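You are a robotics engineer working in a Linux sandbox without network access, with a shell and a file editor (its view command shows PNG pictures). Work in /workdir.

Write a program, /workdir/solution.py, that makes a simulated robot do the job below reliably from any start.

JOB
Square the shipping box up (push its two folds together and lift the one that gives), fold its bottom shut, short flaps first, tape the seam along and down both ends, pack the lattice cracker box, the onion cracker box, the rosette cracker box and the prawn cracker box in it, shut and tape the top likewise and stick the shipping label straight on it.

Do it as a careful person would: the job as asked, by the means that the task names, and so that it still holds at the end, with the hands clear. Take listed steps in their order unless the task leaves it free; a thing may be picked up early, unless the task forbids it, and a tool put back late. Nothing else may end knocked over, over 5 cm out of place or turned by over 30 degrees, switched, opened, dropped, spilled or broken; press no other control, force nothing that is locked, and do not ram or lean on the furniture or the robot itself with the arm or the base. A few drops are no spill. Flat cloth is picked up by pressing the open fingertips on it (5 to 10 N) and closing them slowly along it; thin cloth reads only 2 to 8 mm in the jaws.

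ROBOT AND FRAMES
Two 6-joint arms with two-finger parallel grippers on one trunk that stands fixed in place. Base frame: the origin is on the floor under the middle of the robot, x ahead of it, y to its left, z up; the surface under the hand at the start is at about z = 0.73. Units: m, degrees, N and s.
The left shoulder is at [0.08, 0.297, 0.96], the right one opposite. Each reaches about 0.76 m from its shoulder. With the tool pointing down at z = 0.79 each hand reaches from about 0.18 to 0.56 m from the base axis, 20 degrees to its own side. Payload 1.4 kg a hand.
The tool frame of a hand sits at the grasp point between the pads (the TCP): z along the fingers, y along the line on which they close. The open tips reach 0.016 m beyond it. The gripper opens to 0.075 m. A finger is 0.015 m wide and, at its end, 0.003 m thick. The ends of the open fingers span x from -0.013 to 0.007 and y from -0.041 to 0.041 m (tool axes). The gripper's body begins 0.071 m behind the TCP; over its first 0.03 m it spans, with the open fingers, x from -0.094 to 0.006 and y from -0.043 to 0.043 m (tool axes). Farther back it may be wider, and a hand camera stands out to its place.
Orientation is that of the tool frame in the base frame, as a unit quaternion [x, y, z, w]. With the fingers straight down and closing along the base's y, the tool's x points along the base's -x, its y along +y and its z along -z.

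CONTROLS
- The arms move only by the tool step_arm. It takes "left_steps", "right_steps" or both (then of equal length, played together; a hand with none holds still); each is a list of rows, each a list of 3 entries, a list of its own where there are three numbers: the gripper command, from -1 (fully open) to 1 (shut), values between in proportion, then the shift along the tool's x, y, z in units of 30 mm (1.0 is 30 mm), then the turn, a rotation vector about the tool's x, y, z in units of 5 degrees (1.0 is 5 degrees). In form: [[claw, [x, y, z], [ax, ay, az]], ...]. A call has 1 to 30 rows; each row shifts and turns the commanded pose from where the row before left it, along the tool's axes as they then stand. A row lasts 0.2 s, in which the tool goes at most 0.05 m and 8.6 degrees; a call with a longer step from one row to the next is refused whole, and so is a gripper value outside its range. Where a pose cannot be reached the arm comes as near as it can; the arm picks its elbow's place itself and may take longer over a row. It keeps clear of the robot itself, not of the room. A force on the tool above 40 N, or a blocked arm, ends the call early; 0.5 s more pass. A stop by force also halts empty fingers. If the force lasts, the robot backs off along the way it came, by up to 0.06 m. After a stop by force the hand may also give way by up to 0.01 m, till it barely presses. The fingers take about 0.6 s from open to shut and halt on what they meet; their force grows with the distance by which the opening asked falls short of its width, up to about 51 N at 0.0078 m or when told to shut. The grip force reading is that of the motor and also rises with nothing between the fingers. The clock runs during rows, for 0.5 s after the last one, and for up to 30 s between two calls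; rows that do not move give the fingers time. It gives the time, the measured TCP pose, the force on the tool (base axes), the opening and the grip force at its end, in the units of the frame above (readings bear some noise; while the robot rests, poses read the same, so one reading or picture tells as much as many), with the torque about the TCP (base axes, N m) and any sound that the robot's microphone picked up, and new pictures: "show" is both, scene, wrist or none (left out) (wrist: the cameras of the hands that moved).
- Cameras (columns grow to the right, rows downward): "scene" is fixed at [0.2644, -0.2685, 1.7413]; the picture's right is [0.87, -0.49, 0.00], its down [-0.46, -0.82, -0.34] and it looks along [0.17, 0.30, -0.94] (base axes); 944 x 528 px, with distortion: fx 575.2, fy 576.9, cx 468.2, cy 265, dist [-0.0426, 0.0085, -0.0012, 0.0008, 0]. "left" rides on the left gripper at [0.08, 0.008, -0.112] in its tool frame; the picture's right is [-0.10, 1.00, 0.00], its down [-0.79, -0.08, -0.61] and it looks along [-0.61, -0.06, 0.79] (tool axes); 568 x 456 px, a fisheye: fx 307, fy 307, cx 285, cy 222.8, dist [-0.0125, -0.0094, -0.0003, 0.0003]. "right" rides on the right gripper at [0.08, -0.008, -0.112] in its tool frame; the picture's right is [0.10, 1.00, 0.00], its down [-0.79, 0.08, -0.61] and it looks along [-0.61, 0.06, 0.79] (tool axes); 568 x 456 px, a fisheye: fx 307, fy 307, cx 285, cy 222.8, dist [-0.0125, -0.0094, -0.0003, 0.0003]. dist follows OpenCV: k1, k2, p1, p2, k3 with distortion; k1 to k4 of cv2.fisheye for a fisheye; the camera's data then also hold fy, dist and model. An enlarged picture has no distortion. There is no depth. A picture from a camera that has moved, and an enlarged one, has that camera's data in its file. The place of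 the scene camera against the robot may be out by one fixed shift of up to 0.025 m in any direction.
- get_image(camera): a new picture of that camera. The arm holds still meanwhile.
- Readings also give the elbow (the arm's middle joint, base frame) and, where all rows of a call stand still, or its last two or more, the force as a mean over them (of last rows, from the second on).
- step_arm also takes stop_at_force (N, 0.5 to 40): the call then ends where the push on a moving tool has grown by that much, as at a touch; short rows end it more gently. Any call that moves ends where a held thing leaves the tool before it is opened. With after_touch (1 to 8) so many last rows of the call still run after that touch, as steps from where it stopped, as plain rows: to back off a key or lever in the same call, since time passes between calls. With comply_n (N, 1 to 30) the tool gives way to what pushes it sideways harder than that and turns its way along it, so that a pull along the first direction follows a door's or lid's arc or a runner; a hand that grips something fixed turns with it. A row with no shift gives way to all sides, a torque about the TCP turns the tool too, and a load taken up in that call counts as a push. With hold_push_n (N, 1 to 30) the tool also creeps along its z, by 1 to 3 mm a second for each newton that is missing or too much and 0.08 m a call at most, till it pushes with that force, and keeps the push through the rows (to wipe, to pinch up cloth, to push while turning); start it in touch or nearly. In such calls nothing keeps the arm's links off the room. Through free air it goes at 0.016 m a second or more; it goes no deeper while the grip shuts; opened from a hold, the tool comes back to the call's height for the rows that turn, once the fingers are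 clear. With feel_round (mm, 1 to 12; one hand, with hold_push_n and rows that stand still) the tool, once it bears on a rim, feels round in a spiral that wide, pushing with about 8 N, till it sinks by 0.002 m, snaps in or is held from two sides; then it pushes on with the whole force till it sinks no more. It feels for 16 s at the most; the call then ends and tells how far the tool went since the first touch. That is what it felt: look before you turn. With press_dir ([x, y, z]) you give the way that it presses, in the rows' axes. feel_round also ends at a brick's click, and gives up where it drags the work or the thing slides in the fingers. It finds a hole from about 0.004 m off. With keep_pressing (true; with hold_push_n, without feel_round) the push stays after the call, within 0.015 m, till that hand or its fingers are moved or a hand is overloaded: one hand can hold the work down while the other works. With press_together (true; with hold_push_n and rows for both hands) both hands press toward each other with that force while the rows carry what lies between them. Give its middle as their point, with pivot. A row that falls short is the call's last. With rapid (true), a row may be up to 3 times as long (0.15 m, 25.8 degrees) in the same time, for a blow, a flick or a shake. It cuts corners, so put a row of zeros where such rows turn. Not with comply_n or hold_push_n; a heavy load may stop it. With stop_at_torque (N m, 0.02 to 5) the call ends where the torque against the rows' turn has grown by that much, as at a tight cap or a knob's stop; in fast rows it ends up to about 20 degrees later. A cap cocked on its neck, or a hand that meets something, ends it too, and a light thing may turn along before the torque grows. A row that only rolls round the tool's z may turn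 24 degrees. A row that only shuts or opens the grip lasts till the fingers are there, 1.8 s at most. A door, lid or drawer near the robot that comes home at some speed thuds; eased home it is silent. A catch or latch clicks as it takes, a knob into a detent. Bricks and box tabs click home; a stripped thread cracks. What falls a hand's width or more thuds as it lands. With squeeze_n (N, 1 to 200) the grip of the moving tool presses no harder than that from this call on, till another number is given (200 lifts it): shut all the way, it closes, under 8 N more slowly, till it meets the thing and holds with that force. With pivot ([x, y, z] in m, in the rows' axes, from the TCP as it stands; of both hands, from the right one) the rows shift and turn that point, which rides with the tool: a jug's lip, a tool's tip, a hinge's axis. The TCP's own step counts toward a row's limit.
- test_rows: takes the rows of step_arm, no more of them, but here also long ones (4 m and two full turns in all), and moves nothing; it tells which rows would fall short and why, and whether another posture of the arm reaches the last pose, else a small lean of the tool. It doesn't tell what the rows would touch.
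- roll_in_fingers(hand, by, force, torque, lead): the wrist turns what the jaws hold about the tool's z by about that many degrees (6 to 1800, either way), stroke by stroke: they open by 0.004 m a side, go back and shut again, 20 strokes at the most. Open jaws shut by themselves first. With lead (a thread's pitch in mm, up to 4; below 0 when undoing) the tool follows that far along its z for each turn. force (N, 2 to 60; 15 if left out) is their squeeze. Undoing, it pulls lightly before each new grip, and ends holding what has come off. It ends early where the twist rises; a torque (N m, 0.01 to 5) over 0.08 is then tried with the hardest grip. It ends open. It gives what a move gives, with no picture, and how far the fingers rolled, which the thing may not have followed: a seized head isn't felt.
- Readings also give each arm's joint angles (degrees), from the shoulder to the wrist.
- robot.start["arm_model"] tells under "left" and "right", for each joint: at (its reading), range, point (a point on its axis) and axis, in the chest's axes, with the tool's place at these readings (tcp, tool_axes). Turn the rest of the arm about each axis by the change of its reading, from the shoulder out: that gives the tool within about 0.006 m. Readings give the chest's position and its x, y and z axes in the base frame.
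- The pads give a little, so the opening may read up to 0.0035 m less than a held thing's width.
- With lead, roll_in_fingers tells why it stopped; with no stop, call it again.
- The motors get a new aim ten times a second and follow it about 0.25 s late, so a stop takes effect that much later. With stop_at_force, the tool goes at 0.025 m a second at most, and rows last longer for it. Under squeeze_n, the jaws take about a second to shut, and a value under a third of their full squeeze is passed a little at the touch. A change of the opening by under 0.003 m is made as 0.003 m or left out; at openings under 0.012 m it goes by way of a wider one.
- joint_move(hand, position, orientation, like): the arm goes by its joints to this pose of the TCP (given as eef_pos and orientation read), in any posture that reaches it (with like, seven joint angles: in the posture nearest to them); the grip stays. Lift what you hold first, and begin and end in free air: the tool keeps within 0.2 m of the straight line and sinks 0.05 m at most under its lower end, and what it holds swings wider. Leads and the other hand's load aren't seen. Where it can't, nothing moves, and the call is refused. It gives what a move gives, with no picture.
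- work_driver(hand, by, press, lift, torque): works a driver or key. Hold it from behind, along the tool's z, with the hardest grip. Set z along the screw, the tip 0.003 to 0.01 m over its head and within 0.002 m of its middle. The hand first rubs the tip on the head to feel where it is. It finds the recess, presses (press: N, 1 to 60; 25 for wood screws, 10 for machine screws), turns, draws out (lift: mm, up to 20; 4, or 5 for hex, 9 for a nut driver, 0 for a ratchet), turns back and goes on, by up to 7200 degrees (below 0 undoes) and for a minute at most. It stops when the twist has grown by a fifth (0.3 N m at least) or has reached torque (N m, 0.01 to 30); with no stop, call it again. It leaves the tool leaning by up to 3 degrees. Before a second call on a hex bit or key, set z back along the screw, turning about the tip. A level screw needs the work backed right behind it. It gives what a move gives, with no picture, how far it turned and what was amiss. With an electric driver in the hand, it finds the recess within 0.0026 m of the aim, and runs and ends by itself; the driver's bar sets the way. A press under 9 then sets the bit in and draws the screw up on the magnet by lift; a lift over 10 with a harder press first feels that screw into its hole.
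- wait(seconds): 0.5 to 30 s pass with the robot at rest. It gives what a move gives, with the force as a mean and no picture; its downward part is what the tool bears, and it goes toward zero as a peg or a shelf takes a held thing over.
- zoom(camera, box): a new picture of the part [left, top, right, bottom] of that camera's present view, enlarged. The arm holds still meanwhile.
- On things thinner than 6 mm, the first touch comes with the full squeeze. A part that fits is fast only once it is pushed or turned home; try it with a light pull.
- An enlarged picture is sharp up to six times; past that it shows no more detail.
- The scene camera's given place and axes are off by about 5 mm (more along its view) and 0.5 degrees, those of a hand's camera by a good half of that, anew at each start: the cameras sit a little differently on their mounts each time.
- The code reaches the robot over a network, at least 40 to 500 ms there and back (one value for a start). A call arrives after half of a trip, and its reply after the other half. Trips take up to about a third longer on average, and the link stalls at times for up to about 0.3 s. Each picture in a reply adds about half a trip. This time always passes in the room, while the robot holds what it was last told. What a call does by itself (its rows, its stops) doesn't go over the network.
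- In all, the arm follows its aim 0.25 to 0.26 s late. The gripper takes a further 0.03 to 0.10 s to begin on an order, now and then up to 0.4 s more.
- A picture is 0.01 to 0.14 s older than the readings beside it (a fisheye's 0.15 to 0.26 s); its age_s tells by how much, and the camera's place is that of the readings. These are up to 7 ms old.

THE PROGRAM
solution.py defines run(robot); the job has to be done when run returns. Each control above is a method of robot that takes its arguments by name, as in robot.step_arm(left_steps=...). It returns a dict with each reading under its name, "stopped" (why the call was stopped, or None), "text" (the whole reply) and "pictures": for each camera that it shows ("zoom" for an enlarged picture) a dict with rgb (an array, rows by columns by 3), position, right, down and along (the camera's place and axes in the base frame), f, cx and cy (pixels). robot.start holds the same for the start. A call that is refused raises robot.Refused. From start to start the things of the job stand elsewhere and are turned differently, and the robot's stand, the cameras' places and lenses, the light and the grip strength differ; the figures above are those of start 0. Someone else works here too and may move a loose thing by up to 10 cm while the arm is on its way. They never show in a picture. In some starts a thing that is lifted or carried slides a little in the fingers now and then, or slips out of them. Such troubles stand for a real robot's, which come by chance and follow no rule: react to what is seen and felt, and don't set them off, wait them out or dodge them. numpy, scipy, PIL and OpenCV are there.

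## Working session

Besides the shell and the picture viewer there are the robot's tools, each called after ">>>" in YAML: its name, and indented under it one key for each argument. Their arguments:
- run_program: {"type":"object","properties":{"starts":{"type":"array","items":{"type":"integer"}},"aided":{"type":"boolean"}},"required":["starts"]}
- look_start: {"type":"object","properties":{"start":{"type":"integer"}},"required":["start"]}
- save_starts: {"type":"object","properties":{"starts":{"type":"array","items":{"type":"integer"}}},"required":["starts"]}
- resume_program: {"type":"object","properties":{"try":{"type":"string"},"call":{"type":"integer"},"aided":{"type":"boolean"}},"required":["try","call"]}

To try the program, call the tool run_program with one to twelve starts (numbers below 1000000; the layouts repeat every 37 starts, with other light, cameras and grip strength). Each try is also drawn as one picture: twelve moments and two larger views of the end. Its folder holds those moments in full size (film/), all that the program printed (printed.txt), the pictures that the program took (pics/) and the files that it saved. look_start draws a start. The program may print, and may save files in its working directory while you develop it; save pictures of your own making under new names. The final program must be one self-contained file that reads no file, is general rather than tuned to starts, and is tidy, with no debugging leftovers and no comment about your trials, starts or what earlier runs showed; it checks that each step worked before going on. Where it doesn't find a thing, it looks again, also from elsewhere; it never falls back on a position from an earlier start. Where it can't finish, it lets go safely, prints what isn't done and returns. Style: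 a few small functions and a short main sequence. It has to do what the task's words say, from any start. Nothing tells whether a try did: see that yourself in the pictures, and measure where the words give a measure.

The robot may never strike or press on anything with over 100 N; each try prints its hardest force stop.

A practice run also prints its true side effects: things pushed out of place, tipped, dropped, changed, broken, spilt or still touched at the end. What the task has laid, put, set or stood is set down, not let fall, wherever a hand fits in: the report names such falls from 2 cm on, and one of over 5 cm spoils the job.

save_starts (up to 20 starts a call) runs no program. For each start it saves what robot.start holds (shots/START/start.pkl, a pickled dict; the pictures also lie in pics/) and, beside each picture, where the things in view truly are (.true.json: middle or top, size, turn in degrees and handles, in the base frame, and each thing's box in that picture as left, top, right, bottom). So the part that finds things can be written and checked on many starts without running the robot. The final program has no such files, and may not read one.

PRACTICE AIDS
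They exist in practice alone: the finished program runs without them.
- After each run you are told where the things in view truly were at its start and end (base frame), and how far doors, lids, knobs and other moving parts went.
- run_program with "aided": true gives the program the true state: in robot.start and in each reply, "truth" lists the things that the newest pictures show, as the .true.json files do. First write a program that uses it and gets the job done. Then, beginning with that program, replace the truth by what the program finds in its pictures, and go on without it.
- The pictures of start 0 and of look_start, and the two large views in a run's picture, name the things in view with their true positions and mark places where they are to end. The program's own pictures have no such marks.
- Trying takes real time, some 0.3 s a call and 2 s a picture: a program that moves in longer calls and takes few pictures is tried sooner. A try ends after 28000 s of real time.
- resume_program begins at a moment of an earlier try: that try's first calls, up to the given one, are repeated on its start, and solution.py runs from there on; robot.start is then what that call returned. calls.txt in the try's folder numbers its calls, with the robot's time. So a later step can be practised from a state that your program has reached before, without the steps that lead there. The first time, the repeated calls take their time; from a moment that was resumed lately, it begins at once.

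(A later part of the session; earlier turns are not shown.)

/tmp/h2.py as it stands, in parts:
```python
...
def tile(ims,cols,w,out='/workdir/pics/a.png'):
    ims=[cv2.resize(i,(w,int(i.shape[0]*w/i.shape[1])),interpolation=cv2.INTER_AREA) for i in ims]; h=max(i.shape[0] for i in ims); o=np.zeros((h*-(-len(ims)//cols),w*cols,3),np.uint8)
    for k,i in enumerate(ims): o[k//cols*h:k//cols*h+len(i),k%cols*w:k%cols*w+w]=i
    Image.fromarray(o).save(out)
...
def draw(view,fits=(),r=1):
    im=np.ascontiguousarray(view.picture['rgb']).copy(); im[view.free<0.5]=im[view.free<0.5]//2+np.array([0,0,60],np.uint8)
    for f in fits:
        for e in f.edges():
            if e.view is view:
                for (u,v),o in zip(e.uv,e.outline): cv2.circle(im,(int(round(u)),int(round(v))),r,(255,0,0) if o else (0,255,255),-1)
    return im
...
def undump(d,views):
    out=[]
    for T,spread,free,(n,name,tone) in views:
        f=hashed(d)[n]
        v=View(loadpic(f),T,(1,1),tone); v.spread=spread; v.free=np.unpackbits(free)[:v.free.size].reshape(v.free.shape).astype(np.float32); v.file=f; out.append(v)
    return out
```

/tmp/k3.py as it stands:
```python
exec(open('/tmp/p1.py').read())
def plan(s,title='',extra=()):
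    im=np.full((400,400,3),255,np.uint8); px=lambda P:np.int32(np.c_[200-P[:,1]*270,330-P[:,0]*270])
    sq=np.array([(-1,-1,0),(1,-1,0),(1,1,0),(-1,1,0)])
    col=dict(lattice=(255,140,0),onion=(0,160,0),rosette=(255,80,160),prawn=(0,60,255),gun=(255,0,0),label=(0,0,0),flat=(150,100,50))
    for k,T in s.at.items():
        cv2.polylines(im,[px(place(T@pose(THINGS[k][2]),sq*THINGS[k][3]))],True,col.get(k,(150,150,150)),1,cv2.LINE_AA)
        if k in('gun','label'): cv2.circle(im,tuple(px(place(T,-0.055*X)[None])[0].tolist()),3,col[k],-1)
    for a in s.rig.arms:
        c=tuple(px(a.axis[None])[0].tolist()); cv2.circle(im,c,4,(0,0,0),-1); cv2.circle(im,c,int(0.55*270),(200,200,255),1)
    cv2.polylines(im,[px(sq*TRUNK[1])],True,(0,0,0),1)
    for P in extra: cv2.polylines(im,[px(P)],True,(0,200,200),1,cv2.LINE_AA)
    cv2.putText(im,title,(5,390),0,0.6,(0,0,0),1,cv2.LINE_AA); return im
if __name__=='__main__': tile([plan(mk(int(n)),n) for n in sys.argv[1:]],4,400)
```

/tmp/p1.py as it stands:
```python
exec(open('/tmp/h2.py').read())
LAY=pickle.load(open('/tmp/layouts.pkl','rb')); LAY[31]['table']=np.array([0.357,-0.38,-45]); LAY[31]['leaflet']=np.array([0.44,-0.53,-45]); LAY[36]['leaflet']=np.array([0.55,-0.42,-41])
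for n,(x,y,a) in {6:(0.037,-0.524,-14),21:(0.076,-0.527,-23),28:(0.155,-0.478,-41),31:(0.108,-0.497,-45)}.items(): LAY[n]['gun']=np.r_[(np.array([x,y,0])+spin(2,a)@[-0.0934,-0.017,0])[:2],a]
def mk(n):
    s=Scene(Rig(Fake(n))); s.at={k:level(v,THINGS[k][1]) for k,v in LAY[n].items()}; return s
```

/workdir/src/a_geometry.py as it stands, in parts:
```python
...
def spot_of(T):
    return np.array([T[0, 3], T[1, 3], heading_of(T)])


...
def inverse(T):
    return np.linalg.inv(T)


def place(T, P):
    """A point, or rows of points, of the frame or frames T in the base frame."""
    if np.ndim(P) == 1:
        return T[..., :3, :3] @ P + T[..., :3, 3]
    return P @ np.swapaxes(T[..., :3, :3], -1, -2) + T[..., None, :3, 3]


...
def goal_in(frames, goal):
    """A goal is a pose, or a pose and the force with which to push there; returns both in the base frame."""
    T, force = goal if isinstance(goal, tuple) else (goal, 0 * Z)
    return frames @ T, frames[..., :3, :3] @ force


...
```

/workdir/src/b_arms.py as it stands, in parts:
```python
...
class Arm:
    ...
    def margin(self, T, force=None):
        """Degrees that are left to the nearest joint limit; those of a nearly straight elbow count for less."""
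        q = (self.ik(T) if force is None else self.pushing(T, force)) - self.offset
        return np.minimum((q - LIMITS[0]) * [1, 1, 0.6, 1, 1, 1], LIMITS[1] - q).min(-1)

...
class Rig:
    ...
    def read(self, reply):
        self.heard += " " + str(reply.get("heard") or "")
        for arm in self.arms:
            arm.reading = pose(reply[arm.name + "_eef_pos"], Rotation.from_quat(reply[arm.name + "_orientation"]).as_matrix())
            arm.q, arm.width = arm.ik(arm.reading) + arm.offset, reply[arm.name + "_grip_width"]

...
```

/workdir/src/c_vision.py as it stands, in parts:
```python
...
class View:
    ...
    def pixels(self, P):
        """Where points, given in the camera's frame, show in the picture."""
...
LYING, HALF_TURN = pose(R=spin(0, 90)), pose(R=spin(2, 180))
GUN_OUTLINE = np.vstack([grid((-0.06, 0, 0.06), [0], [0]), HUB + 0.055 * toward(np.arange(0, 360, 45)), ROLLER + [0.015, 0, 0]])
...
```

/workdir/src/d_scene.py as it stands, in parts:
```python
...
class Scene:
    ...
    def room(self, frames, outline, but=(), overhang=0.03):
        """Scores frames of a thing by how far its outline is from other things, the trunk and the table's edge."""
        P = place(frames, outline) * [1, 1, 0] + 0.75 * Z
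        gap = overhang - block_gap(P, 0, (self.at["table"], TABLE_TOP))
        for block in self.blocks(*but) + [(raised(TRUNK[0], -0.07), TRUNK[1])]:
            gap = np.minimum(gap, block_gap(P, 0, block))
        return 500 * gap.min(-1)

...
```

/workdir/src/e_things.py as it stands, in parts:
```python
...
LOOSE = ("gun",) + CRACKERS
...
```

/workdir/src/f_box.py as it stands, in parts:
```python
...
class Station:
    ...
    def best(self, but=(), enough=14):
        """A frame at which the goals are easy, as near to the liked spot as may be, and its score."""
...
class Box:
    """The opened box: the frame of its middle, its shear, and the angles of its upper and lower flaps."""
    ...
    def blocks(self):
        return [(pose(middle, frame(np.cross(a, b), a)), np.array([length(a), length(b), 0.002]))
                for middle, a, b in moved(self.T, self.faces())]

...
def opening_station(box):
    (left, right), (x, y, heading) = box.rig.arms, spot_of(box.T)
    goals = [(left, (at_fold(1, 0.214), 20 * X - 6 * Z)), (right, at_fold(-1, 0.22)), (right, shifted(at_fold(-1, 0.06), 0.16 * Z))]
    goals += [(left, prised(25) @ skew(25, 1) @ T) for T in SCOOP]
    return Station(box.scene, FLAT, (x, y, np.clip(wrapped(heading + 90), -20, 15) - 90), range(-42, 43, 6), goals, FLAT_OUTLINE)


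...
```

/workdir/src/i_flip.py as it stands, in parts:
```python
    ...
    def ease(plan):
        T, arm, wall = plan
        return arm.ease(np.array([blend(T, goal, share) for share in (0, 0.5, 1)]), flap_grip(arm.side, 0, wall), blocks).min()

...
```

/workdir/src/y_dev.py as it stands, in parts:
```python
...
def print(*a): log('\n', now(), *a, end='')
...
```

```bash
cd /workdir; cat > /tmp/k8.py <<'E'
exec(open('/tmp/k3.py').read().split("if __name__")[0])
sq=np.array([(-1,-1,0),(1,-1,0),(1,1,0),(-1,1,0)])
def parts(st,T,but):
    bl=st.scene.blocks("box",*but); out=['room %.0f'%st.scene.room(T[None],st.outline,("box",)+but)[0]]
    for arm,g in st.goals:
        e=arm.ease(T[None,None,None],g,bl,0.04,least=-30).min(1).max(1)[0]; f=arm.ease(T[None,None,None],g,[],0.04,least=-30).min(1).max(1)[0]; P,F=goal_in(T[None,None,None],g); m=arm.margin(P).min(1).max(1)[0]
        out.append('%s%.0f/%.0f/%.0f'%(arm.name[0],e,f,m))
    return ' '.join(out)
def mkbox(n):
    s=mk(n); return Box(s,s.at.pop('flat')@LYING,2)
if __name__=='__main__':
  ims=[]
  for n in map(int,sys.argv[1:]):
    b=mkbox(n); st=opening_station(b); T,sc=st.best(LOOSE); print(n,spot_of(T),'%.0f'%sc,parts(st,T,LOOSE))
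    ims.append(plan(b.scene,str(n),[place(T,sq*[0.19,0.13,0])]))
  tile(ims,4,300)
E
cd /tmp; python3 k8.py 6 31 23 36 10 16 18 34; cat > /tmp/t5.py <<'E'
exec(open('/tmp/h2.py').read())
ims=[]
for d,k in (('117_start18',-2),('117_start28',None)):
    d='/workdir/runs/'+d
    fs=sorted(glob.glob(d+'/find_*.pkl'),key=lambda f:int(f.split('_')[-1][:-4])); G=[g for g in (pickle.load(open(f,'rb')) for f in fs) if g['name']=='gun']
    g=G[2] if k else G[1]
    for v in undump(d,g['views']):
        im=draw(v); P=place(inverse(v.T)@g['after'],GUN_OUTLINE)
        for u in v.pixels(P): cv2.circle(im,tuple(int(x) for x in u),3,(0,255,255),-1)
        ims.append(im)
tile(ims,3,500,'/workdir/pics/b.png')
E
python3 t5.py
```

```text
6 [   0.404   -0.028 -122.   ] -5 room -4 l4/18/36 r-5/-5/17 r52/52/52 l5/5/5 l11/11/11 l13/13/13 l23/23/23
31 [   0.392   -0.28  -116.   ] -8 room -8 l-8/18/24 r9/9/44 r48/48/48 l-7/-7/34 l8/8/37 l8/8/38 l44/44/47
23 [   0.404   -0.292 -122.   ] 2 room 4 l2/6/5 r2/2/41 r48/48/48 l6/6/36 l19/19/40 l19/19/40 l43/43/43
36 [   0.44    -0.208 -116.   ] 12 room 12 l15/18/23 r18/18/41 r50/50/50 l17/17/27 l31/31/31 l31/31/31 l43/43/43
10 [  0.464  -0.268 -96.   ] 6 room 6 l7/18/32 r18/18/47 r48/48/48 l9/9/41 l23/23/38 l23/23/38 l40/40/40
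16 [  0.488  -0.304 -82.   ] 9 room 9 l18/18/32 r18/18/22 r37/37/37 l10/10/14 l12/12/12 l12/12/12 l20/20/20
18 [   0.452   -0.196 -105.   ] 13 room 13 l18/18/35 r18/18/54 r54/54/54 l13/13/29 l27/27/31 l27/27/32 l49/49/49
34 [   0.452   -0.208 -110.   ] 16 room 16 l18/18/28 r18/18/52 r54/54/54 l18/18/29 l32/32/32 l33/33/33 l46/46/46
```

View /workdir/pics/a.png

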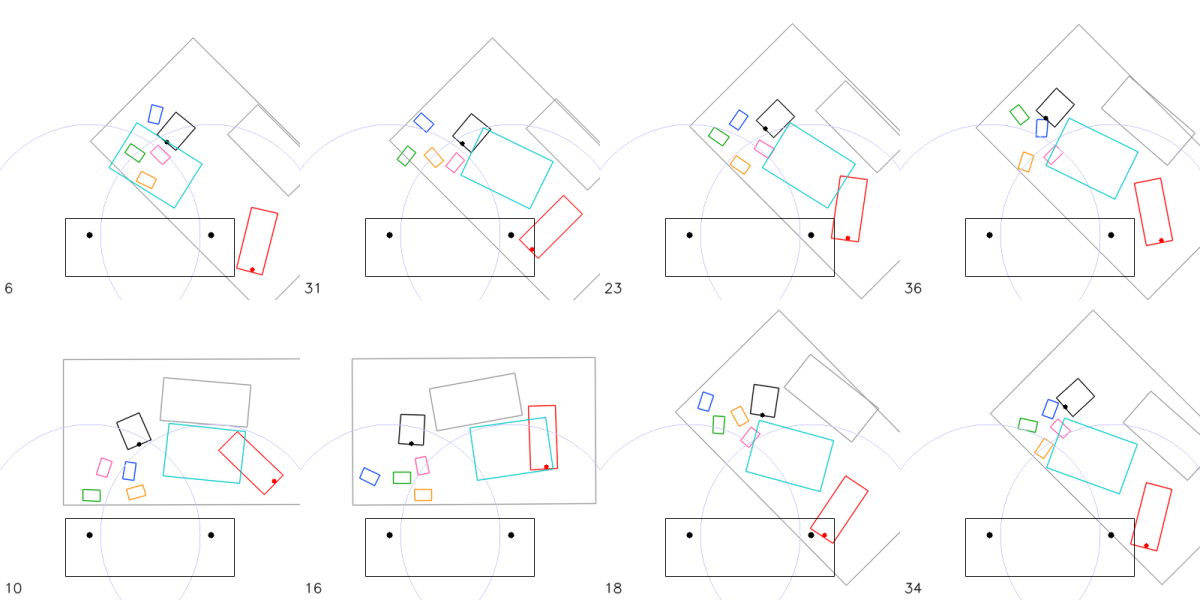

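View /workdir/pics/b.png

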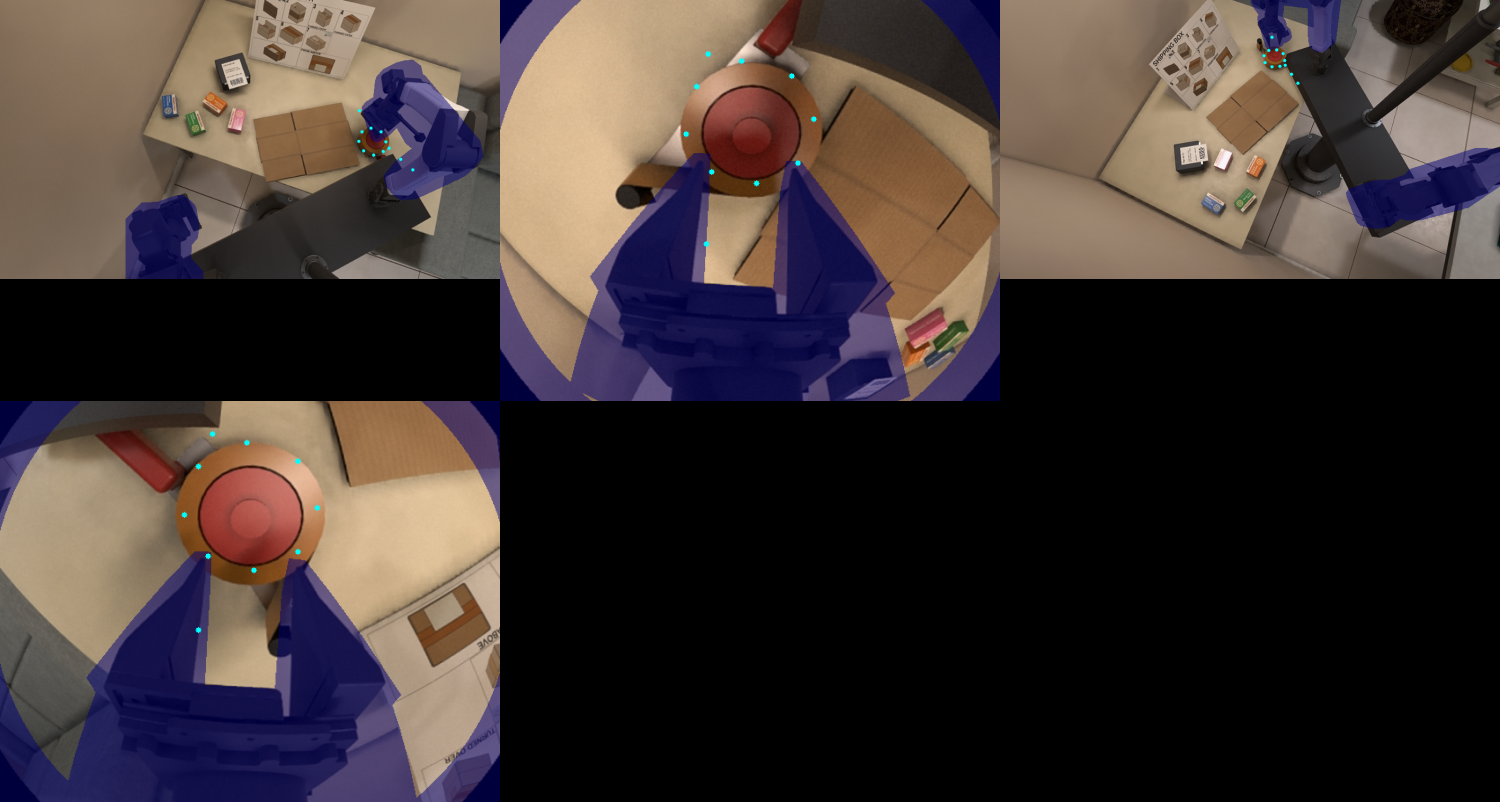

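```bash
cd /workdir; wc -l src/*.py; cat src/a_*.py src/b_*.py
```

```text
   162 src/a_geometry.py
   293 src/b_arms.py
   331 src/c_vision.py
   240 src/d_scene.py
   111 src/e_poses.py
   205 src/e_things.py
   346 src/f_box.py
   176 src/g_fold.py
   120 src/h_tape.py
    63 src/i_flip.py
    52 src/j_pack.py
    73 src/k_label.py
    98 src/x_main.py
   161 src/y_dev.py
    29 src/z_main.py
  2460 total
"""Squares up a shipping box, closes and tapes its bottom, packs it, closes and tapes its top and labels it.

Lengths are in metres, angles in degrees, and poses are 4 x 4 matrices in the base frame. In the box's own
frames x runs along the seam, from its left end to its right end, and y points away from the robot.
"""
import copy
import itertools
import re

import cv2
import numpy as np
from scipy.optimize import least_squares
from scipy.spatial.transform import Rotation

X, Y, Z = EYE = np.eye(3)
TABLE = 0.73
OPEN = 0.075
RANDOM = np.random.default_rng(0)


class Trouble(Exception):
    """A step did not have the effect that it should have."""


def check(condition, complaint):
    if not condition:
        raise Trouble(complaint)


def succeeds(action, subject):
    subject.rig.stops = 0
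    try:
        action(subject)
    except Trouble as trouble:
        print("Trouble:", trouble)
        return False
    return True


# ---------------------------------------------------------------- geometry

def length(v):
    return np.sqrt(np.einsum("...i,...i", v, v))


def unit(v):
    return np.asarray(v, float) / length(v)[..., None]


def grid(*axes):
    return np.stack(np.meshgrid(*axes, indexing="ij"), -1).reshape(-1, len(axes)).astype(float)


def spin(axis, angle):
    """Rotation about coordinate axis 0, 1 or 2; angle may be an array."""
    t, i, j = np.radians(angle), (axis + 1) % 3, (axis + 2) % 3
    R = np.zeros(np.shape(t) + (3, 3))
    R[..., axis, axis] = 1
    R[..., i, i] = R[..., j, j] = np.cos(t)
    R[..., j, i], R[..., i, j] = np.sin(t), -np.sin(t)
    return R


def toward(heading):
    return spin(2, heading)[..., 0]


def heading_of(T):
    return np.degrees(np.arctan2(T[..., 1, 0], T[..., 0, 0]))


def wrapped(angle, period=360):
    return (angle + period / 2) % period - period / 2


def pose(p=(0, 0, 0), R=EYE):
    T = np.zeros(np.broadcast_shapes(np.shape(p)[:-1], np.shape(R)[:-2]) + (4, 4))
    T[..., :3, :3], T[..., :3, 3], T[..., 3, 3] = R, p, 1
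    return T


def level(spot, z):
    """The level frame at height z over a spot (x, y, heading)."""
    spot = np.asarray(spot, float)
    return pose(spot * [1, 1, 0] + z * Z, spin(2, spot[..., 2]))


def spot_of(T):
    return np.array([T[0, 3], T[1, 3], heading_of(T)])


def shifted(T, d):
    return pose(T[..., :3, 3] + d, T[..., :3, :3])


def raised(T, dz):
    return shifted(T, dz * Z)


def backed(T, distance):
    return shifted(T, -distance * T[..., :3, 2])


def nudged(T, change):
    return pose(T[..., :3, 3] + change[..., 3:], Rotation.from_rotvec(change[..., :3], degrees=True).as_matrix() @ T[..., :3, :3])


def difference(A, B):
    """The change that nudges B into A."""
    turn = Rotation.from_matrix((A @ inverse(B))[..., :3, :3]).as_rotvec(degrees=True)
    return np.concatenate([turn, (A - B)[..., :3, 3]], -1)


def apart(A, B):
    """The distance between two poses, with six degrees counting as a centimetre."""
    change = difference(A, B)
    return length(change[3:]) + length(change[:3]) / 600


def blend(A, B, share):
    return nudged(A, share * difference(B, A))


def inverse(T):
    return np.linalg.inv(T)


def place(T, P):
    """A point, or rows of points, of the frame or frames T in the base frame."""
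    if np.ndim(P) == 1:
        return T[..., :3, :3] @ P + T[..., :3, 3]
    return P @ np.swapaxes(T[..., :3, :3], -1, -2) + T[..., None, :3, 3]


def frame(z, x):
    y = unit(np.cross(z, x))
    return np.array([np.cross(y, unit(z)), y, unit(z)]).T


def down(heading=0, pitch=0):
    """Fingers down, then swung by pitch toward the heading."""
    return spin(2, heading) @ spin(1, -np.asarray(pitch)) @ np.diag([-1., 1, -1])


def tip_at(p, R, x=-0.003):
    """The tool pose that has the end of the fingers, at x across their width, at p."""
    return pose(np.asarray(p) - R @ [x, 0, 0.016], R)


def goal_in(frames, goal):
    """A goal is a pose, or a pose and the force with which to push there; returns both in the base frame."""
    T, force = goal if isinstance(goal, tuple) else (goal, 0 * Z)
    return frames @ T, frames[..., :3, :3] @ force


def block_gap(centres, radii, block):
    """Distances of spheres from a block, which is a frame and three half sizes."""
    T, half = block
    d = np.abs(T[:3, :3].T @ centres.reshape(-1, 3).T - (T[:3, 3] @ T[:3, :3])[:, None]) - half[:, None]
    return (np.sqrt((np.maximum(d, 0) ** 2).sum(0)) + np.minimum(d.max(0), 0)).reshape(centres.shape[:-1]) - radii


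# ---------------------------------------------------------------- the arms

LIMITS = np.array([[-148, -88, 28.8, -88, 2, -118], [148, 118, 175, 88, 178, 118]])
STIFFNESS = np.array([80, 80, 80, 10, 10, 10])
WRIST = np.array([0.044, 0, 0.1665])
FINGER = [(0.003, 0.012, 0.004), (-0.009, 0.012, 0.004), (0.002, -0.025, 0.005), (-0.045, -0.025, 0.005),
          (0, -0.055, 0.007), (-0.07, -0.052, 0.006)]
PALM = [(x, y, -0.086, 0.016) for y in (-0.028, 0.028) for x in (-0.079, -0.044, -0.009)] + [
    (-0.044, 0, -0.122, 0.036), (-0.044, 0, -0.1665, 0.04), (0.03, 0, -0.122, 0.012), (0.085, 0, -0.118, 0.022)]
GUARD = np.array([(-0.04, 0, -0.069, 0.086), (0, -0.036, 0, 0.033), (0, 0.036, 0, 0.033), (0.085, 0, -0.127, 0.035), (-0.044, 0, -0.1665, 0.052)])
TRUNK = (pose((0, 0, 0.827)), np.array([0.144, 0.415, 0.025]))
STRAIGHT_EDGE, SLANTED_EDGE = 0.007, -0.013


class Arm:
    """One arm. Angles and poses are the true ones: what the motors read plus the offsets found by the camera."""

    def __init__(self, name, side):
        self.name, self.side = name, side
        self.axis = np.array([0.06, 0.3 * side, 0.96])
        self.offset, self.seat, self.lag, self.miss = np.zeros((4, 6))
        self.jaws = self.width = OPEN
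        self.q = self.reading = self.aim = self.sent = self.camera = self.grip = None
        self.adrift = False
        self.carry(None)

    def carry(self, spheres, weight=0., centre=(0, 0, 0), tip=(0, 0, 0.016), name=None):
        """Notes what the hand holds, and the point at which it pushes on things."""
        self.holds = name
        self.held = np.zeros((0, 4)) if spheres is None else np.array(spheres)
        self.weight, self.centre, self.tip = weight, np.array(centre), np.array(tip)

    @property
    def pose(self):
        return self.fk(self.q)

    @property
    def mount(self):
        return self.camera @ nudged(pose(), self.seat)

    def links(self, q):
        """The joints' places, their axes and the tool pose."""
        s, R, p, places, axes = self.side, EYE, self.axis, [], []
        chain = ((2, -s, (0.02, 0, 0)), (1, 1, (0, 0, 0.264)), (1, 1, (-0.06, 0, 0.245)),
                 (1, 1, (0, 0, 0.074)), (0, -s, (0, 0, 0)), (2, -s, WRIST))
        for i, (axis, sign, step) in enumerate(chain):
            R = R @ spin(axis, sign * (q[..., i] - 90 * (i == 4)))
            places.append(p + 0 * R[..., 0])
            axes.append(sign * R[..., axis])
            p = p + R @ step
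        return np.stack(places, -2), np.stack(axes, -2), pose(p, R)

    def fk(self, q):
        return self.links(q)[2]

    def ik(self, T):
        """Joint angles for a pose; out of reach, the elbow's angle runs on below its limit."""
        R, angle = T[..., :3, :3], lambda y, x: np.degrees(np.arctan2(y, x))
        wrist = T[..., :3, 3] - R @ WRIST - self.axis
        swing = angle(wrist[..., 1], wrist[..., 0])
        M = spin(2, -swing) @ R
        pitch = (angle(M[..., 0, 2], M[..., 2, 2]) + 45) % 360 - 45
        yaw = np.degrees(np.arcsin(np.clip(-M[..., 1, 2], -1, 1)))
        M = spin(0, -yaw) @ spin(1, -pitch) @ M
        r = length(wrist[..., :2]) - 0.02 - 0.074 * np.sin(np.radians(pitch))
        z = wrist[..., 2] - 0.074 * np.cos(np.radians(pitch))
        a, b = 0.264, np.hypot(0.06, 0.245)
        cosine = (r * r + z * z - a * a - b * b) / (2 * a * b)
        bend = np.arccos(np.clip(cosine, -1, 1))
        shoulder = angle(r, z) - angle(b * np.sin(bend), a + b * np.cos(bend))
        elbow = np.degrees(bend) + angle(0.06, 0.245)
        return np.stack([-self.side * swing, shoulder, elbow - 100 * np.maximum(cosine - 1, 0), pitch - shoulder - elbow,
                         90 - self.side * yaw, -self.side * angle(M[..., 1, 0], M[..., 0, 0])], -1)

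    def margin(self, T, force=None):
        """Degrees that are left to the nearest joint limit; those of a nearly straight elbow count for less."""
        q = (self.ik(T) if force is None else self.pushing(T, force)) - self.offset
        return np.minimum((q - LIMITS[0]) * [1, 1, 0.6, 1, 1, 1], LIMITS[1] - q).min(-1)

    def pushing(self, T, force):
        """The aim at which the soft joints bear the load and push with this force at pose T."""
        q = self.ik(T)
        places, axes, _ = self.links(q)
        moment = sum(np.cross(place(T, point)[..., None, :] - places, np.asarray(push)[..., None, :])
                     for push, point in ((force, self.tip), (self.weight * Z, self.centre)))
        return q + np.degrees((axes * moment).sum(-1) / STIFFNESS)

    def aim_for(self, T, force):
        """The pose to ask for; one much farther from the hand would count as a blocked arm."""
        q = self.ik(T)
        give = self.pushing(T, force) + self.lag - q
        return self.fk(q + give * 0.095 / max(length(self.fk(q + give)[:3, 3] - T[:3, 3]), 0.095))

    def as_read(self, T):
        """The nearest pose within the joints' limits, as the motors count it."""
        check(self.margin(T).min() > -35, "the %s hand cannot reach far enough" % self.name)
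        return self.fk(np.clip(self.ik(T) - self.offset, LIMITS[0] - [-1, -1, 5, -1, -1, -1], LIMITS[1] - 1))

    def leeway(self, T, places):
        """How far the hand is from where the controller stops it, near the trunk and the upper arm."""
        centres, shoulder = place(T, GUARD[:, :3]), places[..., 1:2, :]
        upper = places[..., 2:3, :] - shoulder
        along = np.clip(((centres - shoulder) * upper).sum(-1, keepdims=True) / 0.264 ** 2, 0, 1)
        return (np.minimum(block_gap(centres, 0, TRUNK), length(centres - shoulder - along * upper) - 0.027) - GUARD[:, 3]).min(-1)

    def spheres(self, T=None, width=None, links=None):
        """Centres and radii of spheres that cover the hand, the arm and what it holds."""
        T, y = self.pose if T is None else T, (self.width if width is None else width) / 2 + 0.002
        hand = np.vstack([[(x, s * y, z, r) for s in (-1, 1) for x, z, r in FINGER], PALM])
        places, axes, _ = links or self.links(self.ik(T))
        shoulder, elbow, knuckle, wrist = (places[..., i, :] for i in (1, 2, 3, 4))
        arm = [wrist + 0.07 * self.side * axes[..., 4, :], knuckle + 0.04 * self.side * axes[..., 4, :]]
        arm += [shoulder + k * (elbow - shoulder) for k in (0.3, 0.65, 1)]
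        arm += [elbow + k * (knuckle - elbow) for k in (0.25, 0.5, 0.75, 1)]
        centres = np.concatenate([place(T, hand[:, :3]), np.stack(arm, -2), place(T, self.held[:, :3])], -2)
        return centres, np.r_[hand[:, 3], [0.034] * 2, [0.045] * 3, [0.04] * 4, self.held[:, 3]]

    def clearance(self, T, blocks, width=None, other=None, floor=TABLE):
        """The least gap between the arm and the floor, the blocks, the trunk and the other arm's spheres."""
        links = self.links(self.ik(T))
        centres, radii = self.spheres(T, width, links)
        gap = np.minimum(centres[..., 2] - radii - floor, np.where(np.arange(len(radii)) > 30, block_gap(centres, radii, TRUNK), 1))
        for block in blocks:
            gap = np.minimum(gap, block_gap(centres, radii, block))
        for centre, radius in zip(*other or ((), ())):
            gap = np.minimum(gap, length(centres - centre) - radius - radii - 0.02)
        return np.minimum(gap.min(-1), self.leeway(T, links[0]) + 0.003)

    def ease(self, frames, goal, blocks, width=0.06, floor=TABLE - 0.04, least=-10):
        """For a goal in each of the frames, the joints' margin or, if that is less, the clearance in steps of 2 mm."""
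        T, force = goal_in(frames, goal)
        shape, score = T.shape[:-2], []
        T, force = T.reshape(-1, 4, 4), np.broadcast_to(force, shape + (3,)).reshape(-1, 3)
        for i in range(0, len(T), 1000):
            part = T[i:i + 1000]
            margin = self.margin(part, force[i:i + 1000] if self.weight or force.any() else None)
            near = margin > least
            margin[near] = np.minimum(margin[near], 500 * self.clearance(part[near], blocks, width, floor=floor))
            score += list(margin)
        return np.reshape(score, shape)

    def easiest(self, within, poses, blocks, width=0.06, floor=TABLE - 0.04, cost=0.):
        """The easiest of several poses in a frame, or the first that is easy enough, and its score."""
        score = self.ease(within, poses, blocks, width, floor)
        best = (np.minimum(score, 10) - cost).argmax()
        return poses[best], score[best]

    def route(self, goal, blocks, other):
        """Poses that lead to the goal by two via points of the joints, clear of the blocks and the other arm."""
        ends = np.array([self.aim, goal])
        first, last = self.ik(ends)
        width, share = max(self.width, self.jaws), np.linspace(0, 1, 13)[1:, None]
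        room = self.clearance(ends, blocks, width, other) - 0.003

        def cost(vias):
            knots = np.concatenate([np.tile(first, (len(vias), 1, 1)), vias, np.tile(last, (len(vias), 1, 1))], 1)
            T = self.fk((knots[:, :-1, None] * (1 - share) + knots[:, 1:, None] * share).reshape(len(vias), -1, 6))
            P = T[..., :3, 3]
            need = np.minimum(0.035, (room + 0.3 * length(P[:, :, None] - ends[:, :3, 3])).min(-1))
            lack = np.maximum(need - self.clearance(T, blocks, width, other), 0).max(1)
            way = length(np.diff(P, axis=1)).sum(1) + np.abs(np.diff(knots, axis=1)).max(-1).sum(1) / 400
            return 100 * lack + way, lack, T

        vias = np.array([[first + (last - first) * k / 3 for k in (1, 2)]])
        costs, lack, T = cost(vias)
        for count, spread in enumerate((30, 30, 15, 15, 8, 40, 20, 10)):
            if lack[costs.argmin()] < (0.004 if count > 4 else 1e-6 if count == 0 else -1):
                break
            noise = RANDOM.normal(size=(60, 2, 6)) * spread * [0.6, 0.7, 0.7, 1, 1, 1] * (np.arange(60) > 0)[:, None, None]
            vias = np.clip(vias[[costs.argmin()]] + noise, LIMITS[0] + self.offset + 6, LIMITS[1] + self.offset - 6)
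            costs, lack, T = cost(vias)
        return list(T[costs.argmin(), 2::3])


def stepped(ways, speed, turn):
    """Cuts the arms' ways into equal numbers of steps; the first pose of a way is where it begins."""
    steps = {arm: [] for arm in ways}
    for i in range(max(map(len, ways.values())) - 1):
        legs = {arm: (way + way[-1:] * (i + 1))[i:i + 2] for arm, way in ways.items()}
        changes = [difference(*leg) for leg in legs.values()]
        count = int(np.ceil(max(max(length(d[:3]) / turn, length(d[3:]) / speed, 1e-3) for d in changes)))
        for arm, leg in legs.items():
            steps[arm] += [blend(*leg, (k + 1) / count) for k in range(count)]
    return steps


class Rig:
    """Moves the two arms."""

    def __init__(self, robot):
        self.robot, self.heard, self.stops = robot, "", 0
        self.left, self.right = self.arms = Arm("left", 1), Arm("right", -1)
        self.read(robot.start)
        for arm in self.arms:
            arm.aim = arm.sent = arm.pose
            arm.camera = inverse(arm.pose) @ camera_pose(robot.start["pictures"][arm.name])

    def other(self, arm):
        return self.left if arm is self.right else self.right

    def read(self, reply):
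        self.heard += " " + str(reply.get("heard") or "")
        for arm in self.arms:
            arm.reading = pose(reply[arm.name + "_eef_pos"], Rotation.from_quat(reply[arm.name + "_orientation"]).as_matrix())
            arm.q, arm.width = arm.ik(arm.reading) + arm.offset, reply[arm.name + "_grip_width"]

    def play(self, ways, speed=0.03, turn=6, hold=0, **options):
        """Takes the arms' aims through the poses of their ways, together; a stop by force ends that."""
        ways = stepped({arm: [arm.aim] + way for arm, way in ways.items()}, speed, turn)
        for arm, way in ways.items():
            arm.aim, ways[arm] = way[-1], list(arm.as_read(np.array(way + way[-1:] * hold)))
        while any(ways.values()):
            ways = stepped({arm: [arm.sent] + way for arm, way in ways.items()}, 0.049, 8.5)
            stopped, done = self.send({arm: way[:30] for arm, way in ways.items()}, options), 30
            if stopped and "left the tool" not in stopped:
                self.stops += 1
                return check(self.stops < 12, "the arms keep running into things")
            if stopped:
                done = 1 + np.argmin(sum(length(np.array(way[:30])[:, :3, 3] - arm.sent[:3, 3]) for arm, way in ways.items()))
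            ways = {arm: way[done:] for arm, way in ways.items()}

    def send(self, ways, options):
        """One call of step_arm; returns why it was stopped, if it was."""
        steps = {}
        for arm, way in ways.items():
            D = inverse(np.array([arm.sent] + way[:-1])) @ way
            turns = Rotation.from_matrix(D[:, :3, :3]).as_rotvec(degrees=True)
            steps[arm.name + "_steps"] = [[1 - 2 * arm.jaws / OPEN, list(d / 0.03), list(w / 5)] for d, w in zip(D[:, :3, 3], turns)]
        try:
            reply = self.robot.step_arm(**steps, **options)
        except self.robot.Refused as refusal:
            raise Trouble("a move was refused: %s" % refusal)
        self.read(reply)
        for arm, way in ways.items():
            arm.sent = way[-1]
            if reply["stopped"] or arm.name + " hand out of reach" in reply["text"]:
                arm.sent, arm.aim, arm.adrift = arm.reading, arm.pose, True
        return reply["stopped"]

    def go(self, goals, within=pose(), learn=0., slack=0.04, touching=(), **options):
        """Moves through one goal or a list of goals for each arm, and returns the larger miss.

        With learn, that share of the last miss is added to the aim, up to slack, to make up for the joints'
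        friction. For an arm that is touching a surface, the miss along its push is left out of that.
        """
        ways, last = {}, {}
        for arm, way in goals.items():
            way = [goal_in(within, goal) for goal in (way if isinstance(way, list) else [way])]
            arm.lag = arm.lag + learn * arm.miss if learn else np.zeros(6)
            T, force = way[-1]
            aim = arm.fk(arm.ik(T) + arm.lag)
            if arm in touching:
                aim = shifted(aim, (place(T, arm.tip) - place(aim, arm.tip)) @ unit(force) * unit(force))
            share = slack / max(length(aim[:3, 3] - T[:3, 3]), slack)
            arm.lag = np.clip(share * (arm.ik(aim) - arm.ik(T)), -15, 15)
            ways[arm], last[arm] = [arm.aim_for(*goal) for goal in way], way[-1]
        self.play(ways, **options)
        errors = []
        for arm, (T, force) in last.items():
            error = place(T, arm.tip) - place(arm.pose, arm.tip)
            if arm in touching:
                depth = error @ unit(force) * unit(force)
                T, error = shifted(T, -depth), error - depth
            arm.miss = arm.ik(T) - arm.q
            errors.append(length(error))
        return max(errors)

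    def settle(self, goals, within=pose(), tries=2, tolerance=0.005, learn=1., speed=0.012, **options):
        """Goes to the goals and corrects the aim until the hands are there."""
        for _ in range(tries):
            error = self.go(goals, within, learn, speed=speed, **options)
            if error < tolerance:
                break
        return error

    def grip(self, arm, width, rows=3, **options):
        arm.jaws = width
        self.play({arm: [arm.aim]}, hold=rows, **options)

    def transit(self, arm, goal, blocks, width=None, speed=0.04):
        """Goes to a pose in free air by a way that keeps clear of things."""
        arm.jaws = arm.jaws if width is None else width
        self.go({arm: arm.route(goal, blocks, self.other(arm).spheres())}, speed=speed, turn=speed * 180)
        if arm.adrift and not len(arm.held):
            T, q = arm.as_read(goal), arm.ik(goal) - arm.offset
            try:
                self.read(self.robot.joint_move(hand=arm.name, position=list(T[:3, 3]), like=list(np.insert(q, 2, 0)),
                                                orientation=list(Rotation.from_matrix(T[:3, :3]).as_quat())))
            except self.robot.Refused:
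                return
            arm.sent, arm.aim, arm.adrift, arm.miss = T, goal, False, arm.ik(goal) - arm.q
```

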